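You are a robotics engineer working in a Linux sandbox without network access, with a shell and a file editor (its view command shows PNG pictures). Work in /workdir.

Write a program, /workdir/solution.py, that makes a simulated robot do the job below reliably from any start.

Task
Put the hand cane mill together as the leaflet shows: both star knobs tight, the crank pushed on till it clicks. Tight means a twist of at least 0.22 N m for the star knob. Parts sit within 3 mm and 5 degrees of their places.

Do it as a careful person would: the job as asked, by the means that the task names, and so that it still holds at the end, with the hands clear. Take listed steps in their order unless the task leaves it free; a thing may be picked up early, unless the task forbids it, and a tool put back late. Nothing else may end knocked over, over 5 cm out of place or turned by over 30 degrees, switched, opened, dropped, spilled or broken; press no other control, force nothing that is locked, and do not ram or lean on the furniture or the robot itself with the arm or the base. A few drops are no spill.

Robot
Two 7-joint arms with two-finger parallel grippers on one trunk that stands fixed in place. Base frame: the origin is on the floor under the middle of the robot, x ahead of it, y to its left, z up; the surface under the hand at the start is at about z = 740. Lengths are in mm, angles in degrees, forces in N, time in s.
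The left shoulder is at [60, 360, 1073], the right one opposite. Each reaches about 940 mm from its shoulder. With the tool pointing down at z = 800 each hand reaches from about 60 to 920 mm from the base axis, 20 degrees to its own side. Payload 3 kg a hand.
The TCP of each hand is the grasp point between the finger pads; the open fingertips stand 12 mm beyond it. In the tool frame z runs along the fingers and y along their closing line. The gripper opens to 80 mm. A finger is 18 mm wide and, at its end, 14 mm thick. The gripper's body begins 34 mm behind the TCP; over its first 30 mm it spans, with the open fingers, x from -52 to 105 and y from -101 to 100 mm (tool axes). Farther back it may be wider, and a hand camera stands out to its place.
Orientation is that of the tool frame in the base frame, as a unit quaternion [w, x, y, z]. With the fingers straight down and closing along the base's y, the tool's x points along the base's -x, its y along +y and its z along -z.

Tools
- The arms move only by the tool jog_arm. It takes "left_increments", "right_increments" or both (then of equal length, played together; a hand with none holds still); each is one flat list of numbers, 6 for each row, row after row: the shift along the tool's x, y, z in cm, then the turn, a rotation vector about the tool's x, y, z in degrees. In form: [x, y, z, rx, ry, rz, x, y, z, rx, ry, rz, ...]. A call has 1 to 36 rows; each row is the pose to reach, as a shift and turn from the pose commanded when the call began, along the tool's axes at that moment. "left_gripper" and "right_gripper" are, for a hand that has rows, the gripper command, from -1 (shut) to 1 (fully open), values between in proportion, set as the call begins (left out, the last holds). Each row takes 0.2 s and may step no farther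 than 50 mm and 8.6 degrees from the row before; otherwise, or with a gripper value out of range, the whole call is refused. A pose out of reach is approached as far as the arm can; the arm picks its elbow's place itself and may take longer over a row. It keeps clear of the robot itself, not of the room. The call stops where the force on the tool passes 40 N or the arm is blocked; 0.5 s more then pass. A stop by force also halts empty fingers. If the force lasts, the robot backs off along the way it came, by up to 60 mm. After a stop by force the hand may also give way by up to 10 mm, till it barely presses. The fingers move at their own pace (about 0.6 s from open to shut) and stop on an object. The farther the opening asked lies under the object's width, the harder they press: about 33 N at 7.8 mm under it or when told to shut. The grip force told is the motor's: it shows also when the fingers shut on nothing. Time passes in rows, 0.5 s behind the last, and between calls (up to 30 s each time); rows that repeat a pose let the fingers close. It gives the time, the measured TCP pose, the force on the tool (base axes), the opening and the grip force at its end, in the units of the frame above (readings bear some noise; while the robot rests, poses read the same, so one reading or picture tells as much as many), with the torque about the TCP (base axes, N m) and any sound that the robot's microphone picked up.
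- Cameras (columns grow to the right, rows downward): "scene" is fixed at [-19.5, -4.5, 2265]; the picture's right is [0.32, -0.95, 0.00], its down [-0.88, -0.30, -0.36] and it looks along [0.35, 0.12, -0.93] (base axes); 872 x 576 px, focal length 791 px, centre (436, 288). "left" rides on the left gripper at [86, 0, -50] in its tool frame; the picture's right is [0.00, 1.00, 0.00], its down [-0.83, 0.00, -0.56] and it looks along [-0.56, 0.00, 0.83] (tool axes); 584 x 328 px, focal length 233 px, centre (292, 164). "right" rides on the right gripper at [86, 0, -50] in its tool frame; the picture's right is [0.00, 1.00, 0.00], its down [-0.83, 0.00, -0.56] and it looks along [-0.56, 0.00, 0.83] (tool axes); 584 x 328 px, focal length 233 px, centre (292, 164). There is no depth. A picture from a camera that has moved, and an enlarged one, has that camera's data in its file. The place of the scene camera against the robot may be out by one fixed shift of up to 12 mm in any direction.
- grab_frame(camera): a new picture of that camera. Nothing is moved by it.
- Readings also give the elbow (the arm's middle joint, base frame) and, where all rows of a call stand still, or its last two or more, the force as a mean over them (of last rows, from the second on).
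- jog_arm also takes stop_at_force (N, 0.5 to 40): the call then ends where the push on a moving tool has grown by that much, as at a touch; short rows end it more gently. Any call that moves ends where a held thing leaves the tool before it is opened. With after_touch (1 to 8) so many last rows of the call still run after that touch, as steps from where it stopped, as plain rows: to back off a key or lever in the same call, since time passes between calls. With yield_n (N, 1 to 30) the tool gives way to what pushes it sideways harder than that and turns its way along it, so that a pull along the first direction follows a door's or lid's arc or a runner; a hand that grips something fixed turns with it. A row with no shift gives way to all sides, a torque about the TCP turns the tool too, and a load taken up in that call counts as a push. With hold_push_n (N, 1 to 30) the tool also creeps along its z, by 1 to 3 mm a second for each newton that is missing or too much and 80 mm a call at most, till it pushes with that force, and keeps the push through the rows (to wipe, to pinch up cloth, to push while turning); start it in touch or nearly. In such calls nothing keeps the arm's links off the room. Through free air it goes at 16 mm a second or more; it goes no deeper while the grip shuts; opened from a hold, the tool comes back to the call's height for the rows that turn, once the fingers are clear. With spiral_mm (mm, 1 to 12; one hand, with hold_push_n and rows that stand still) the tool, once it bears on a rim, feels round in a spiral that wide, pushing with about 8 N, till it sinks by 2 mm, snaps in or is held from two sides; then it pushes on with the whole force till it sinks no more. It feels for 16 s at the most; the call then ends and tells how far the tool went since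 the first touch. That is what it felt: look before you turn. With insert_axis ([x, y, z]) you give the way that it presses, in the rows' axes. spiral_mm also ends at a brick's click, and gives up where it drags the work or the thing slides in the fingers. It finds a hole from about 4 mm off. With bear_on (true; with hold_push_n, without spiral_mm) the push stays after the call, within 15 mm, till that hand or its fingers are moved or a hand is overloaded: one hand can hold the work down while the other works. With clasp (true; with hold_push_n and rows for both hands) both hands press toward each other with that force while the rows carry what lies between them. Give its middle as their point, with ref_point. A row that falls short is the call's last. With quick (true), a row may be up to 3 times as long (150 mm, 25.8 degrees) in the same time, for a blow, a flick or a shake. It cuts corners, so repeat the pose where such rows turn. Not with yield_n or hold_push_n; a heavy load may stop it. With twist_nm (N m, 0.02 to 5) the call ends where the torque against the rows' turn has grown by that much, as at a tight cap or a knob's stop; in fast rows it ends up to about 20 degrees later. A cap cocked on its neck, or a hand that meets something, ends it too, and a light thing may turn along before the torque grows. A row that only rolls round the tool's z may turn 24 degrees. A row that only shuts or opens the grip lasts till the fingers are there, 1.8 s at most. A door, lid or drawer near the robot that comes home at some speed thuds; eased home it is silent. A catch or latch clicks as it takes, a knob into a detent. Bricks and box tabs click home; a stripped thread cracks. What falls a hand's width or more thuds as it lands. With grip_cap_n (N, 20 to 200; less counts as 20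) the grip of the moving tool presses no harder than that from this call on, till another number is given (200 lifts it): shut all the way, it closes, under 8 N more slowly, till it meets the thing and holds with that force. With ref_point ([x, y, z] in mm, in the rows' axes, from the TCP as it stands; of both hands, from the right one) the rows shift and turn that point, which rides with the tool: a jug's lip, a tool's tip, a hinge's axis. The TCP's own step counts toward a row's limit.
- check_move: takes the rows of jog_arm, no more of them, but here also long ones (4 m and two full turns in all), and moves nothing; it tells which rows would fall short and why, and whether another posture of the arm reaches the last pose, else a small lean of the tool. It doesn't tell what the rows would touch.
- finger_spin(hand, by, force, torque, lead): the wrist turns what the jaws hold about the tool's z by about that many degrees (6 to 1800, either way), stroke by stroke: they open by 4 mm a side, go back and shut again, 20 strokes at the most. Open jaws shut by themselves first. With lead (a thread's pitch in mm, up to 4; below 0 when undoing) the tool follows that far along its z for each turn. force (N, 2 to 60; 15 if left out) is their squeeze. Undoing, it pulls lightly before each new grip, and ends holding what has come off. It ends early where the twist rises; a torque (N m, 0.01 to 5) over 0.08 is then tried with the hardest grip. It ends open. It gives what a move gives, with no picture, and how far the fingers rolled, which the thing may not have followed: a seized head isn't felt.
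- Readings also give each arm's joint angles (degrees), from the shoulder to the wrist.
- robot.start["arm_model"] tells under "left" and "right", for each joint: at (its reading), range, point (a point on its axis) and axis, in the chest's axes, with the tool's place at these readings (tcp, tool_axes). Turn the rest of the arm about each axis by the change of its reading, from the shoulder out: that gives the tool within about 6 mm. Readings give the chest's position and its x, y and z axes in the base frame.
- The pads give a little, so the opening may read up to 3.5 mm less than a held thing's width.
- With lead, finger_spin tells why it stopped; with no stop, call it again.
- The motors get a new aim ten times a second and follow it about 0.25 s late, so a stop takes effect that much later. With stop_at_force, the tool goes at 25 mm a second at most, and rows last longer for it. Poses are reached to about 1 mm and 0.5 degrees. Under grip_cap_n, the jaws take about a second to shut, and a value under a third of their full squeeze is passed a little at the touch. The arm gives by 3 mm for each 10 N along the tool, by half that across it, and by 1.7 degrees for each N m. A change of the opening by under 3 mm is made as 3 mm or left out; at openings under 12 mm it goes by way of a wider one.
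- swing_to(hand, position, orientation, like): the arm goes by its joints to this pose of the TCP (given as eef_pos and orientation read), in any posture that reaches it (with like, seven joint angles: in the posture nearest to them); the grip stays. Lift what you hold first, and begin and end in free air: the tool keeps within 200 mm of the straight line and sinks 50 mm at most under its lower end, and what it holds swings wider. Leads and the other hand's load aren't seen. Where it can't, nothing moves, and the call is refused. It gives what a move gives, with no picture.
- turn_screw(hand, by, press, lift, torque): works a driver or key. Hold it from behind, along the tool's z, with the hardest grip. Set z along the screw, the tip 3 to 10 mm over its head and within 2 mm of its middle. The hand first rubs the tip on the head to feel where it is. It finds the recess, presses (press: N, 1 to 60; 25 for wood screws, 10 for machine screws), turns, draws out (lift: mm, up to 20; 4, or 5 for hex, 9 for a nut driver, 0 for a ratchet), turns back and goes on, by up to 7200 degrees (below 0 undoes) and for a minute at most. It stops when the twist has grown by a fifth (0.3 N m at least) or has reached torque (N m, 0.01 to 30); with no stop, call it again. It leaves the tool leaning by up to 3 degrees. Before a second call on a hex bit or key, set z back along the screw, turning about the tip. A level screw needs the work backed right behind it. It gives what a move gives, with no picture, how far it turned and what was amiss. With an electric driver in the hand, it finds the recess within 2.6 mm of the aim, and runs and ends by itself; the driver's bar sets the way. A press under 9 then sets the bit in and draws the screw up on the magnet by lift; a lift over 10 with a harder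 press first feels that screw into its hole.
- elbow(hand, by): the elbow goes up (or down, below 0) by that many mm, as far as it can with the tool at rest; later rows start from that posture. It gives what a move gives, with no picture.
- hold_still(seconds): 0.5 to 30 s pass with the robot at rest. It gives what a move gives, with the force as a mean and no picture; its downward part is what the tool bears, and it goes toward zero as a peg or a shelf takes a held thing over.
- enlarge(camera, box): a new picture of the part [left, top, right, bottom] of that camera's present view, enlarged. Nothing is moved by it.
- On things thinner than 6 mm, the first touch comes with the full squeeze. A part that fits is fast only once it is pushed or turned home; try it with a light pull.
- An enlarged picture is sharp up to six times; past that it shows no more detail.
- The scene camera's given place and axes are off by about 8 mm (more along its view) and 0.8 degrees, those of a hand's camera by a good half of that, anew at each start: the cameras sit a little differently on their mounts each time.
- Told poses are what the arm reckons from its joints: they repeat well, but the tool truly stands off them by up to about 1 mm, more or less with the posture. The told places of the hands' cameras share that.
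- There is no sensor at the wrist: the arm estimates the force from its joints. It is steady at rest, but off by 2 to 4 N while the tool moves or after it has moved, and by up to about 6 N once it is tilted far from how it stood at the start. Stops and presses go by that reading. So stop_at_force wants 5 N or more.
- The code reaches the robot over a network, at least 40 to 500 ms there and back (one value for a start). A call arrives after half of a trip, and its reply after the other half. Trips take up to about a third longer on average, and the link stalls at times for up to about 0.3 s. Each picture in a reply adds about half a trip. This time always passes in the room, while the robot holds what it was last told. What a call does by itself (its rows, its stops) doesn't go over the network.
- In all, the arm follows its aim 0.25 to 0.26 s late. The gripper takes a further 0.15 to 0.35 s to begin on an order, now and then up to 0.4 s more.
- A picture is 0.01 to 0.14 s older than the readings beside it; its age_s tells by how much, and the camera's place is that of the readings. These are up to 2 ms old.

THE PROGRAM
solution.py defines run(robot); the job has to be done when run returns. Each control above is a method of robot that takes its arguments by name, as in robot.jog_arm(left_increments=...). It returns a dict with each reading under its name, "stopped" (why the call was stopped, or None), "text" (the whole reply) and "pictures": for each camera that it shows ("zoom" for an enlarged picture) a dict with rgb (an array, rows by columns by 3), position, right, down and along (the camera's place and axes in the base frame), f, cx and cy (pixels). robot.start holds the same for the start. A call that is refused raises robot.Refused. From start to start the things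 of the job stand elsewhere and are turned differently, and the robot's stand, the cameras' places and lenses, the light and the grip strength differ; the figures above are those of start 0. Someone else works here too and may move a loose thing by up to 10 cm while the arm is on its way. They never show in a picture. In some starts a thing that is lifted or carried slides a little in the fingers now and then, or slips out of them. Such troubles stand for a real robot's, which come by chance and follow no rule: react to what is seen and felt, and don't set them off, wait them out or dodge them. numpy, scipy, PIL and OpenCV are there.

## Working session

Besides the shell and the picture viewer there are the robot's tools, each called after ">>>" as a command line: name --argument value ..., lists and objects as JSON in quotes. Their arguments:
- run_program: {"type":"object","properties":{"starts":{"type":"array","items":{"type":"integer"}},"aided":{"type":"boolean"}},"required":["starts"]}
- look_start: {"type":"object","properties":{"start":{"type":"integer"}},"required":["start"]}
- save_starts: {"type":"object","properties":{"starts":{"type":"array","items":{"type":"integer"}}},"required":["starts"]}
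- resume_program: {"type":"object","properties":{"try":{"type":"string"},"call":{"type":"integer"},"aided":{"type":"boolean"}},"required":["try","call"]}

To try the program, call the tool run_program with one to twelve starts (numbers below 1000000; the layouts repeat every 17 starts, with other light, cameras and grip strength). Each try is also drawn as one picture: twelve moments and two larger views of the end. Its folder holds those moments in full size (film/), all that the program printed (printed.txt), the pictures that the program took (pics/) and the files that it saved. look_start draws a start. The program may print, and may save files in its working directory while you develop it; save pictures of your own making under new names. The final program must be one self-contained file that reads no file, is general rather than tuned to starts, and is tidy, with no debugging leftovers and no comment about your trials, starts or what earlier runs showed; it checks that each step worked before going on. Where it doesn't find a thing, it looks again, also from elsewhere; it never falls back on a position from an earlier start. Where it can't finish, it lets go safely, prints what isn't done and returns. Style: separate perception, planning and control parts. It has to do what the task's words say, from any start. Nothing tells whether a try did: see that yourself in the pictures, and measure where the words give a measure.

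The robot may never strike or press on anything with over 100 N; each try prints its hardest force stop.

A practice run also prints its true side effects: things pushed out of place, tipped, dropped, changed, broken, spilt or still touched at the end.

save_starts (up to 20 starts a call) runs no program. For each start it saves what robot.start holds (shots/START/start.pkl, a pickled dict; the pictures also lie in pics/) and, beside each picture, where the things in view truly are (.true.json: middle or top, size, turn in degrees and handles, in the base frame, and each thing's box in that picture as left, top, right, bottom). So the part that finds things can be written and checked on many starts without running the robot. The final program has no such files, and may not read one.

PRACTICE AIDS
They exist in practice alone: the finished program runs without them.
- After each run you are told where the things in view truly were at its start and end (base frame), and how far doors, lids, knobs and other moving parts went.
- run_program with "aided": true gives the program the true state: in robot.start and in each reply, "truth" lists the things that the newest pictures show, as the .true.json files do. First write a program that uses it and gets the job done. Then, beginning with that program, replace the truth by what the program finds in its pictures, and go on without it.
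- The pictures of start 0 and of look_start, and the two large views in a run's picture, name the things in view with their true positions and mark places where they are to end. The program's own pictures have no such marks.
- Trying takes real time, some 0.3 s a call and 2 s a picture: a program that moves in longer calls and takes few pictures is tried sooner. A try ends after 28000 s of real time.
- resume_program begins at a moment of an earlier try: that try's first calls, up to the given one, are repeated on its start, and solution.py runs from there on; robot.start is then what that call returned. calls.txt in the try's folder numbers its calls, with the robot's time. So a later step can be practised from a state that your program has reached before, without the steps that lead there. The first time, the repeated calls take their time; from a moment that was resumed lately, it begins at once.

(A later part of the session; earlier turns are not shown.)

View /workdir/view/a.jpg

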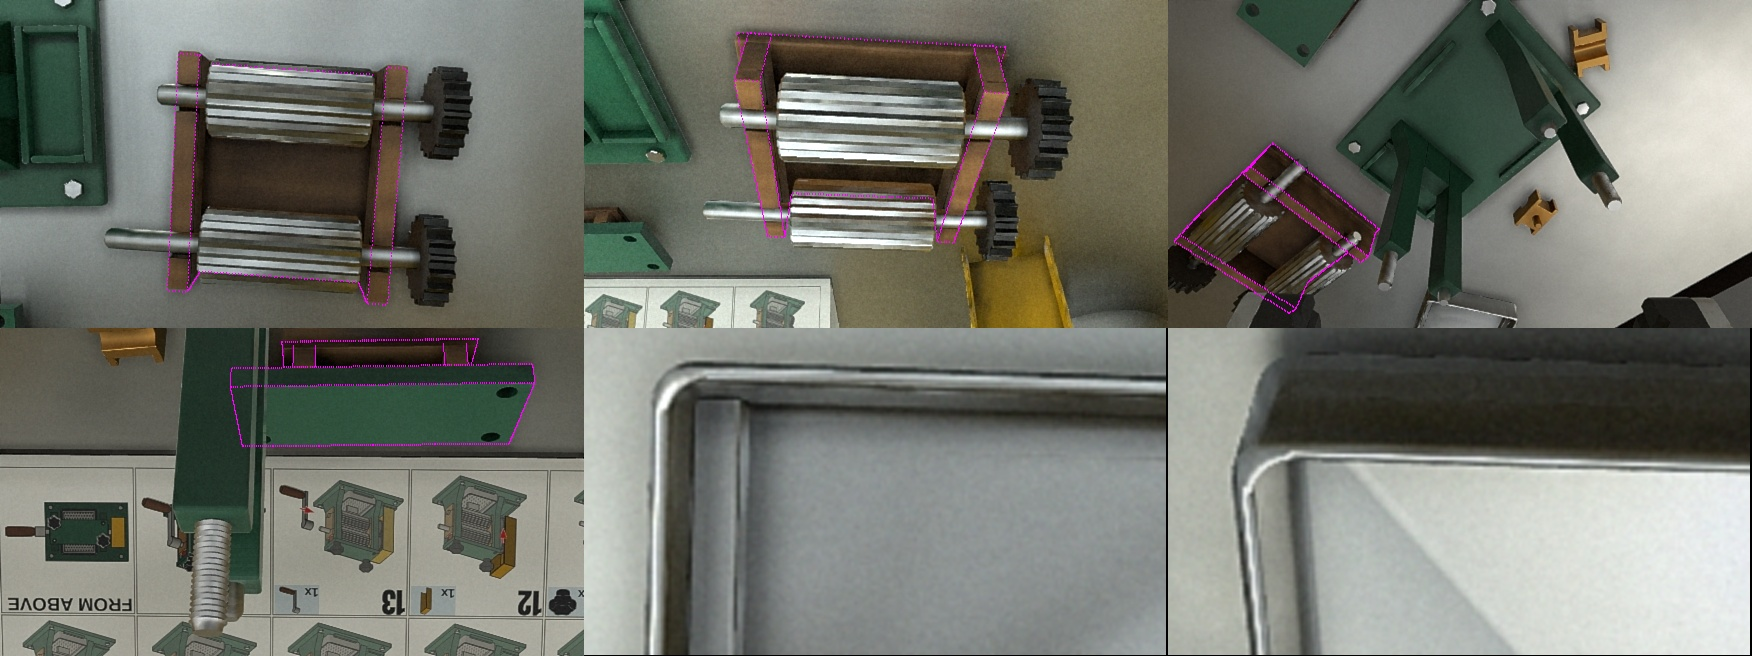

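```bash
cd /workdir && ls && ls src dev runs && cat src/00_head.py
```

```text
dev
pics
runs
shots
solution.py
src
start0
view
dev:
ba0.py
d1.py
d2.py
d3.py
dims.py
e1.py
e2.py
e3.py
e4.py
m1.py
m2.py
m3.py
mont.py
mounts1.pkl
pv.py
xlib.py

runs:
002_start1
003_start1
004_start1
005_start0
006_start0
007_start0
007_start1
007_start10
007_start11
007_start2
007_start3
007_start4
007_start5
007_start6
007_start7
007_start8
007_start9

src:
00_head.py
20_view.py
"""Puts the hand cane mill together with two arms, in the order of the leaflet.

Geometry    rigid poses, and the parts and the hand as unions of convex pieces
Perception  finds those shapes in pictures by their edges and colours
Planning    arm postures, grips and ways that touch nothing
Control     motion, touch and grip of one arm
Job         the steps of the leaflet, each checked before the next

Lengths are in mm and angles in degrees. A pose is a 4 x 4 matrix.
"""
import itertools
from dataclasses import dataclass
from functools import cached_property, lru_cache

import cv2
import numpy as np
from scipy.spatial import ConvexHull
from scipy.spatial.transform import Rotation

# =============================================================================
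# Geometry
# =============================================================================

TABLE = 740.0


def shift(x=0.0, y=0.0, z=0.0):
    pose = np.eye(4)
    pose[:3, 3] = x, y, z
    return pose


def screw(six):
    """The pose given by a shift and a rotation vector."""
    pose = shift(*six[:3])
    pose[:3, :3] = cv2.Rodrigues(np.radians(np.asarray(six[3:], float)))[0]
    return pose


def unscrew(pose):
    return np.r_[pose[:3, 3], Rotation.from_matrix(pose[:3, :3]).as_rotvec(degrees=True)]


def turn(x=0.0, y=0.0, z=0.0):
    return screw([0, 0, 0, x, y, z])


def inverse(pose):
    back = np.eye(4)
    back[:3, :3] = pose[:3, :3].T
    back[:3, 3] = -pose[:3, 3] @ pose[:3, :3]
    return back


def apply(pose, points):
    return np.asarray(points, float) @ pose[:3, :3].T + pose[:3, 3]


def pose_from_axes(position, axes):
    pose = shift(*position)
    left, _, right = np.linalg.svd(np.transpose(axes))
    pose[:3, :3] = left @ right
    return pose


def blend(first, second, share):
    return first @ screw(unscrew(inverse(first) @ second) * share)


def apart(first, second):
    """Distance and angle between two poses."""
    six = unscrew(inverse(first) @ second)
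    return np.linalg.norm(six[:3]), np.linalg.norm(six[3:])


def heading(pose):
    return np.degrees(np.arctan2(pose[1, 0], pose[0, 0]))


def unit(vectors):
    return vectors / np.maximum(np.linalg.norm(vectors, axis=-1, keepdims=True), 1e-9)


DOWN = turn(y=180)


class Piece:
    """The convex hull of some corners, with the tint of its surface."""

    def __init__(self, corners, tint=None):
        self.corners = np.asarray(corners, float)
        self.tint = tint

    def moved(self, pose):
        return Piece(apply(pose, self.corners), self.tint)

    @cached_property
    def hull(self):
        return ConvexHull(self.corners)

    @cached_property
    def planes(self):
        return np.unique(self.hull.equations.round(5), axis=0)

    def edges(self):
        """Each edge as the numbers of its corners and the normals of its two faces."""
        normals, faces = self.hull.equations[:, :3], self.hull.simplices
        for face, neighbours in enumerate(self.hull.neighbors):
            for k, other in enumerate(neighbours):
                if other > face and normals[face] @ normals[other] < 0.99999:
                    yield faces[face, k - 1], faces[face, k - 2], normals[face], normals[other]


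def box(x, y, z, tint=None):
    """A box from a range along each axis; a single number is a half width."""
    return Piece(list(itertools.product(*[(-r, r) if np.isscalar(r) else r for r in (x, y, z)])), tint)


def lathe(profile, tint=None, at=(0, 0), sides=24):
    """A round piece about an upright axis, from pairs of radius and height."""
    angles = (np.arange(sides) + 0.5) * 2 * np.pi / sides
    return Piece([(at[0] + r * np.cos(a), at[1] + r * np.sin(a), z) for r, z in profile for a in angles], tint)


def rod(radius, low, high, tint=None, at=(0, 0)):
    return lathe([(radius, low), (radius, high)], tint, at)


def loft(sections, tint=None):
    """A piece through level rectangles, each given as ranges in x and y and a height."""
    return Piece(np.vstack([box(x, y, (z,)).corners for x, y, z in sections]), tint)


class Shape:
    """A rigid union of convex pieces, with points along its edges and on its skin."""

    def __init__(self, pieces, spacing=1.5):
        self.pieces = list(pieces)
        self.spacing = spacing
        self.corners = np.vstack([piece.corners for piece in self.pieces])
        self.middle = (self.corners.min(0) + self.corners.max(0)) / 2
        self.radius = np.linalg.norm(self.corners - self.middle, axis=1).max()
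        self.planes = np.vstack([piece.planes for piece in self.pieces]).astype(np.float32)
        self.firsts = np.cumsum([0] + [len(piece.planes) for piece in self.pieces[:-1]])

    def heights(self, points):
        return np.asarray(points, np.float32) @ self.planes[:, :3].T + self.planes[:, 3]

    def clearance(self, points):
        """How far, at least, each point lies outside the shape; below zero inside it."""
        return np.maximum.reduceat(self.heights(points), self.firsts, axis=1).min(axis=1)

    def hides(self, points, eye, margin):
        """Whether the shape, grown by the margin, lies between each point and the eye."""
        here, there = self.heights(points) - margin, self.heights(eye) - margin
        with np.errstate(divide="ignore", invalid="ignore"):
            crossing = here / (here - there)
        enter = np.where(here > 0, np.where(there > 0, 2, crossing), 0)
        leave = np.where((there > 0) & (here <= 0), crossing, 1)
        return (np.maximum.reduceat(enter, self.firsts, axis=1)
                < np.minimum.reduceat(leave, self.firsts, axis=1)).any(axis=1)

    @cached_property
    def edges(self):
        """Points on the outer edges: place, direction and the normals on both sides."""
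        rows = []
        for piece in self.pieces:
            for i, j, first, second in piece.edges():
                start, span = piece.corners[i], piece.corners[j] - piece.corners[i]
                count = max(1, round(np.linalg.norm(span) / self.spacing))
                rows += [(start + span * (k + 0.5) / count, span, first, second) for k in range(count)]
        place, span, first, second = np.transpose(rows, (1, 0, 2))
        outer = np.ones(len(place), bool)
        for normal in (first, second, unit(first + second)):
            outer &= self.clearance(place + 0.3 * normal) > 0.1
        return place[outer], unit(span[outer]), first[outer], second[outer]

    @cached_property
    def skin(self):
        """Points spread over the outer faces: place, normal and tint."""
        chance = np.random.default_rng(0)
        places, normals, tints = [], [], []
        for piece in self.pieces:
            faces = piece.corners[piece.hull.simplices]
            areas = np.linalg.norm(np.cross(faces[:, 1] - faces[:, 0], faces[:, 2] - faces[:, 0]), axis=1) / 2
            count = int(areas.sum() / (2 * self.spacing) ** 2) + 1
            chosen = chance.choice(len(faces), count, p=areas / areas.sum())
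            places.append(np.einsum("nk,nkd->nd", chance.dirichlet([1, 1, 1], count), faces[chosen]))
            normals.append(piece.hull.equations[chosen, :3])
            tints += [piece.tint or ""] * count
        places, normals = np.vstack(places), np.vstack(normals)
        outer = self.clearance(places + 0.3 * normals) > 0.1
        return places[outer], normals[outer], np.array(tints)[outer]

    @cached_property
    def cloud(self):
        return np.vstack([self.corners, self.edges[0][::2], self.skin[0]])
```

```bash
cd /workdir && cat src/20_view.py && cat dev/xlib.py
```

```text
# =============================================================================
# Perception
# =============================================================================


def sample(image, pixels):
    pixels = np.asarray(pixels, np.float32)
    return cv2.remap(image, pixels[..., 0], pixels[..., 1], cv2.INTER_LINEAR)


class View:
    """A picture with the pose of its camera, and the shapes known to stand in its way."""

    def __init__(self, picture, correction, blockers=()):
        self.rgb = np.asarray(picture["rgb"])
        self.told = pose_from_axes(picture["position"], [picture[k] for k in ("right", "down", "along")])
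        self.pose = self.told @ correction
        self.focal = picture["f"]
        self.centre = np.array([picture["cx"], picture["cy"]]) - 0.5
        self.size = np.array(self.rgb.shape[1::-1])
        self.blockers = list(blockers)

    @property
    def eye(self):
        return self.pose[:3, 3]

    def project(self, points):
        local = apply(inverse(self.pose), points)
        return local[..., :2] / np.maximum(local[..., 2:], 1.0) * self.focal + self.centre

    def shows(self, pixels, border=3):
        return ((pixels > border) & (pixels < self.size - 1 - border)).all(axis=-1)

    def on_level(self, pixels, height):
        """The points at a given height that these pixels show."""
        flat = (np.asarray(pixels, float) - self.centre) / self.focal
        rays = flat @ self.pose[:3, :2].T + self.pose[:3, 2]
        return self.eye + rays * (height - self.eye[2]) / np.minimum(rays[..., 2:], -1e-3)

    def scale(self, points):
        """Pixels to the millimetre at these points."""
        return self.focal / np.maximum((points - self.eye) @ self.pose[:3, 2], 1.0)

    @cached_property
    def slopes(self):
        """Slopes of brightness and of two colour contrasts along x and y, in units of the grain."""
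        root = np.sqrt(self.rgb.astype(np.float32) + 4)
        mix = np.float32([[0.3, 0.5, 0.2], [0.8, -0.8, 0], [0.35, 0.35, -0.7]])
        channels = cv2.GaussianBlur(root @ mix.T / root.mean(), (0, 0), 0.9)
        across, down = (cv2.Scharr(channels, -1, *order, scale=1 / 32) for order in ((1, 0), (0, 1)))
        grain = np.percentile(np.hypot(across, down)[::3, ::3], 40, axis=(0, 1))
        grain = np.hypot(grain, 0.0015).astype(np.float32)
        return across / grain, down / grain

    def unhidden(self, points, shape, pose, others):
        """Which points of a shape are in the picture with nothing known in front of them."""
        seen = self.shows(self.project(points))
        for blocker, place, margin in [(shape, pose, 0.01)] + [(*b, 0.7) for b in [*self.blockers, *others]]:
            offset = apply(place, blocker.middle) - self.eye
            near = seen & (np.linalg.norm(np.cross(unit(points - self.eye), offset), axis=1) < blocker.radius + 1)
            if near.any():
                back = inverse(place)
                seen[near] = ~blocker.hides(apply(back, points[near]), apply(back, self.eye), margin)
        return seen

    def outline(self, shape, pose, others=(), most=1500):
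        """The visible edge points of a shape: places, pixels and unit normals in the picture."""
        place, along, first, second = shape.edges
        sight = apply(inverse(pose), self.eye) - place
        front, back = (first * sight).sum(1) > 0, (second * sight).sum(1) > 0
        drawn = np.flatnonzero((front != back) | (front & ((first * second).sum(1) < 0.6)))
        drawn = drawn[self.shows(self.project(apply(pose, place[drawn])))]
        drawn = drawn[np.linspace(0, len(drawn) - 1, min(most, len(drawn))).astype(int)]
        lifted = place[drawn] + 0.2 * unit(first[drawn] + second[drawn])
        drawn = drawn[self.unhidden(apply(pose, lifted), shape, pose, others)]
        points = apply(pose, place[drawn])
        pixels = self.project(points)
        tangents = self.project(points + along[drawn] @ pose[:3, :3].T) - pixels
        broadside = np.linalg.norm(tangents, axis=1) > 0.25 * self.scale(points)
        return points[broadside], pixels[broadside], unit(tangents[broadside])[:, ::-1] * [1, -1]


class EdgeMatch:
    """The edges of a picture that lie near the visible edges of a shape."""

    def __init__(self, view, shape, pose, reach, others=()):
        self.view = view
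        self.points, pixels, normals = view.outline(shape, pose, others)
        self.scale = view.scale(self.points)
        flat = (pixels - view.centre) / view.focal
        self.pull = np.c_[normals, -(normals * flat).sum(1)] @ view.pose[:3, :3].T
        self.gaps = self.strengths = np.zeros((len(pixels), 1))
        if len(pixels):
            self._find_peaks(pixels, normals, int(np.clip(reach * self.scale.max(), 3, 60)) + 2)

    def _find_peaks(self, pixels, normals, span):
        steps = np.arange(-span, span + 1)
        lines = pixels[:, None] + steps[:, None] * normals[:, None]
        tangents = (normals[:, ::-1] * [1, -1])[:, None]
        across, down = (sum(sample(slope, lines + k * tangents) for k in (-2, 0, 2)) / 3 for slope in self.view.slopes)
        nx, ny = normals.astype(np.float32).T[:, :, None, None]
        steep = np.linalg.norm(across * nx + down * ny, axis=2)
        askew = np.linalg.norm(across * ny - down * nx, axis=2)[:, 1:-1]
        before, here, after = steep[:, :-2], steep[:, 1:-1], steep[:, 2:]
        strength = here ** 4 / (here ** 4 + (2.5 * askew) ** 4 + 2.5 ** 4) * np.sqrt(here / (here + 6))
        strength *= (here >= before) & (here > after)
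        gaps = steps[1:-1] + np.clip((after - before) / (2 * np.maximum(2 * here - before - after, 1e-6)), -1, 1)
        best = np.argsort(-strength, axis=1)[:, :6]
        self.strengths = np.take_along_axis(strength, best, 1)
        self.gaps = np.take_along_axis(gaps, best, 1) / self.scale[:, None]

    def levers(self, pose):
        """How far each edge point moves across its edge for a small screw in the axes of a pose."""
        pull = self.pull @ pose[:3, :3]
        return np.c_[pull, np.radians(np.cross(apply(inverse(pose), self.points), pull))]

    def vote(self, moved, spread):
        """The gap that each point has to close and the weight of that, after it has moved so far."""
        spread = np.hypot(spread, 0.5 / self.scale)
        odds = self.strengths * np.exp(-0.5 * ((self.gaps - moved[:, None]) / spread[:, None]) ** 2)
        total = odds.sum(1)
        return (odds * self.gaps).sum(1) / (total + 1e-9), total / (total + 0.25) / spread ** 2 / 6

    def agreement(self):
        """For each point, how well an edge of the picture lies on it, from 0 to 1."""
        spread = np.hypot(0.4, 0.7 / self.scale)[:, None]
        return (self.strengths * np.exp(-0.5 * (self.gaps / spread) ** 2)).max(1)


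def settle(matches, levers, offset, slack, reach):
    """The step of some parameters that lays the edges on the pictures', held back by their slack."""
    step = np.zeros(len(slack))
    for spread in np.geomspace(max(reach / 2, 0.25), max(reach / 6, 0.2), 8):
        stiffness, force = np.diag(slack ** -2.0), -offset / slack ** 2
        for match, lever in zip(matches, levers):
            gap, weight = match.vote(lever @ step, spread)
            stiffness += lever.T @ (lever * weight[:, None])
            force += lever.T @ (gap * weight)
        step = np.linalg.solve(stiffness, force)
    return step


def narrowing(reach):
    return [reach / 2 ** k for k in range(5) if reach / 2 ** k > 0.9] + [0.6]


def fit(views, shape, guess, slack, reach, others=()):
    """The pose near a guess at which a shape's edges lie on those of the views, and how well.

    The slack tells how far the guess may be out along and about each of its axes."""
    pose = guess
    for now in narrowing(reach):
        matches = [EdgeMatch(view, shape, pose, now, others) for view in views]
        levers = [match.levers(pose) for match in matches]
        pose = pose @ screw(settle(matches, levers, unscrew(inverse(guess) @ pose), np.array(slack, float), now))
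    return pose, edge_score(views, shape, pose, others)


def edge_score(views, shape, pose, others=()):
    agreement = np.concatenate([EdgeMatch(view, shape, pose, 1, others).agreement() for view in views])
    return agreement.sum() / (len(agreement) + 5)

import numpy as np, pickle, time, cv2
from scipy.spatial.transform import Rotation as Rot
def T(p=(0,0,0),R=None):
    M=np.eye(4); M[:3,3]=p
    if R is not None: M[:3,:3]=R
    return M
def rot(ax,deg): return Rot.from_euler(ax,deg,degrees=True).as_matrix()
DOWN=np.diag([-1.,1,-1])
class X:
    def __init__(s,robot):
        s.r=robot; s.st=dict(robot.start); s.n=0; s.k=0
    def call(s,name,**kw):
        t=time.time(); r=getattr(s.r,name)(**kw); s.n+=1
        for k,v in r.items():
            if k.startswith(('left_','right_','time')): s.st[k]=v
        extra={k:v for k,v in r.items() if not k.startswith(('left_','right_','chest','text','truth','pictures'))}
        print(s.n,name,'%.1fs'%(time.time()-t),extra,list(r.get('pictures',{})))
        return r
    def pose(s,h):
        q=s.st[h+'_orientation']; return T(s.st[h+'_eef_pos'],Rot.from_quat(q[1:]+q[:1]).as_matrix())
    def go(s,h,G,step=45,ang=8,grip=None,hold=0,**kw):
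        while True:
            D=np.linalg.inv(s.pose(h))@G; rv=Rot.from_matrix(D[:3,:3]).as_rotvec(degrees=True)
            n=int(max(1,np.ceil(np.linalg.norm(D[:3,3])/step),np.ceil(np.linalg.norm(rv)/ang)))
            rows=[np.r_[D[:3,3]/10,rv]*min(1,(i+1)/n) for i in range(min(n+hold,36))]
            a={h+'_increments':[float(x) for x in np.ravel(rows)]}
            if grip is not None: a[h+'_gripper']=grip/40-1
            r=s.call('jog_arm',**a,**kw)
            E=np.linalg.inv(G)@s.pose(h)
            print('    ',h,'err',(s.pose(h)[:3,3]-G[:3,3]).round(2),Rot.from_matrix(E[:3,:3]).as_rotvec(degrees=True).round(2),'q',s.st[h+'_joint angles'],'F',s.st[h+'_force'],'w',s.st[h+'_grip_width'])
            if n<=36 or r['stopped']: return r
    def pic(s,cam,tag,box=None):
        r=s.call('grab_frame',camera=cam) if box is None else s.call('enlarge',camera=cam,box=[int(b) for b in box])
        p=dict(list(r['pictures'].values())[0]); p['cam']=cam; p['tag']=tag
        p['tools']={h:s.pose(h) for h in('left','right')}; p['w']={h:s.st[h+'_grip_width'] for h in('left','right')}; p['truth']=r.get('truth')
        p['q']={h:s.st[h+'_joint angles'] for h in('left','right')}
        pickle.dump(p,open(f'p{s.k:03d}_{tag}.pkl','wb')); s.k+=1
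        return p
def lookat(P,yaw,el,dist):
    "tool pose whose camera sees P in the middle; yaw 0: camera on the robot's side; el: degrees below level"
    R=rot('z',yaw)@rot('y',el-55.8)@DOWN
    c=np.array(P,float)-R@np.array([-0.5618,0,0.8273])*dist
    return T(c-R@np.array([86,0,-50.]),R)
def zb(z,u=292,v=164): return [u-292/z,v-164/z,u+292/z,v+164/z]
def axis_rot(a,th):
    K=np.array([[0,-a[2],a[1]],[a[2],0,-a[0]],[-a[1],a[0],0]]); return np.eye(3)+np.sin(th)*K+(1-np.cos(th))*K@K
class Kin:
    def __init__(s,start,h):
        m=start['arm_model'][h]; c=np.array(start['chest position'])
        s.at=np.array(m['at']); s.lim=np.array(m['range']); s.P=np.array(m['point'])+c; s.A=np.array(m['axis']); s.A/=np.linalg.norm(s.A,axis=1)[:,None]
        s.T0=T(np.array(m['tcp'])+c,np.array(m['tool_axes']).T)
    def fk(s,q):
        M=np.eye(4); P=[];A=[]
        for p,a,d in zip(s.P,s.A,np.radians(q-s.at)):
            P.append(M[:3,:3]@p+M[:3,3]); A.append(M[:3,:3]@a); R=axis_rot(a,d); M=M@T(p-R@p,R)
        return M@s.T0,np.array(P),np.array(A)
    def ik1(s,G,q):
        q=np.array(q,float); mid=s.lim.mean(1); half=np.ptp(s.lim,axis=1)/2
        for it in range(80):
            M,P,A=s.fk(q); e=np.r_[(G[:3,3]-M[:3,3])/300,Rot.from_matrix(G[:3,:3]@M[:3,:3].T).as_rotvec()]
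            J=np.vstack([np.cross(A,M[:3,3]-P).T/300,A.T]); Ji=J.T@np.linalg.inv(J@J.T+1e-3*np.eye(6))
            u=(q-mid)/half; g=-0.5*u**5; g[2]-=0.3*u[2]
            d=Ji@e+((np.eye(7)-Ji@J)@g if it<70 else 0); d/=max(1,np.abs(d).max()/0.3)
            q=np.clip(q+np.degrees(d),s.lim[:,0]+2,s.lim[:,1]-2)
        return q,np.linalg.norm(e)*300,(u**4).sum()+u[2]**2
    def ik(s,G):
        r=[s.ik1(G,[0,10,0,110,a,70,b]) for b in(-150,-45,60) for a in (0,-70,70)]
        return min(r,key=lambda x:x[1]+x[2])[0]
def swing(x,h,G):
    q=Kin(x.r.start,h).ik(G); o=Rot.from_matrix(G[:3,:3]).as_quat()
    try: r=x.call('swing_to',hand=h,position=[float(v) for v in G[:3,3]],orientation=[float(v) for v in o[[3,0,1,2]]],like=[float(v) for v in q])
    except x.r.Refused as e: print('REFUSED',e); return
    print('    like',q.round(0),'got',x.st[h+'_joint angles'],(x.pose(h)[:3,3]-G[:3,3]).round(1))
```

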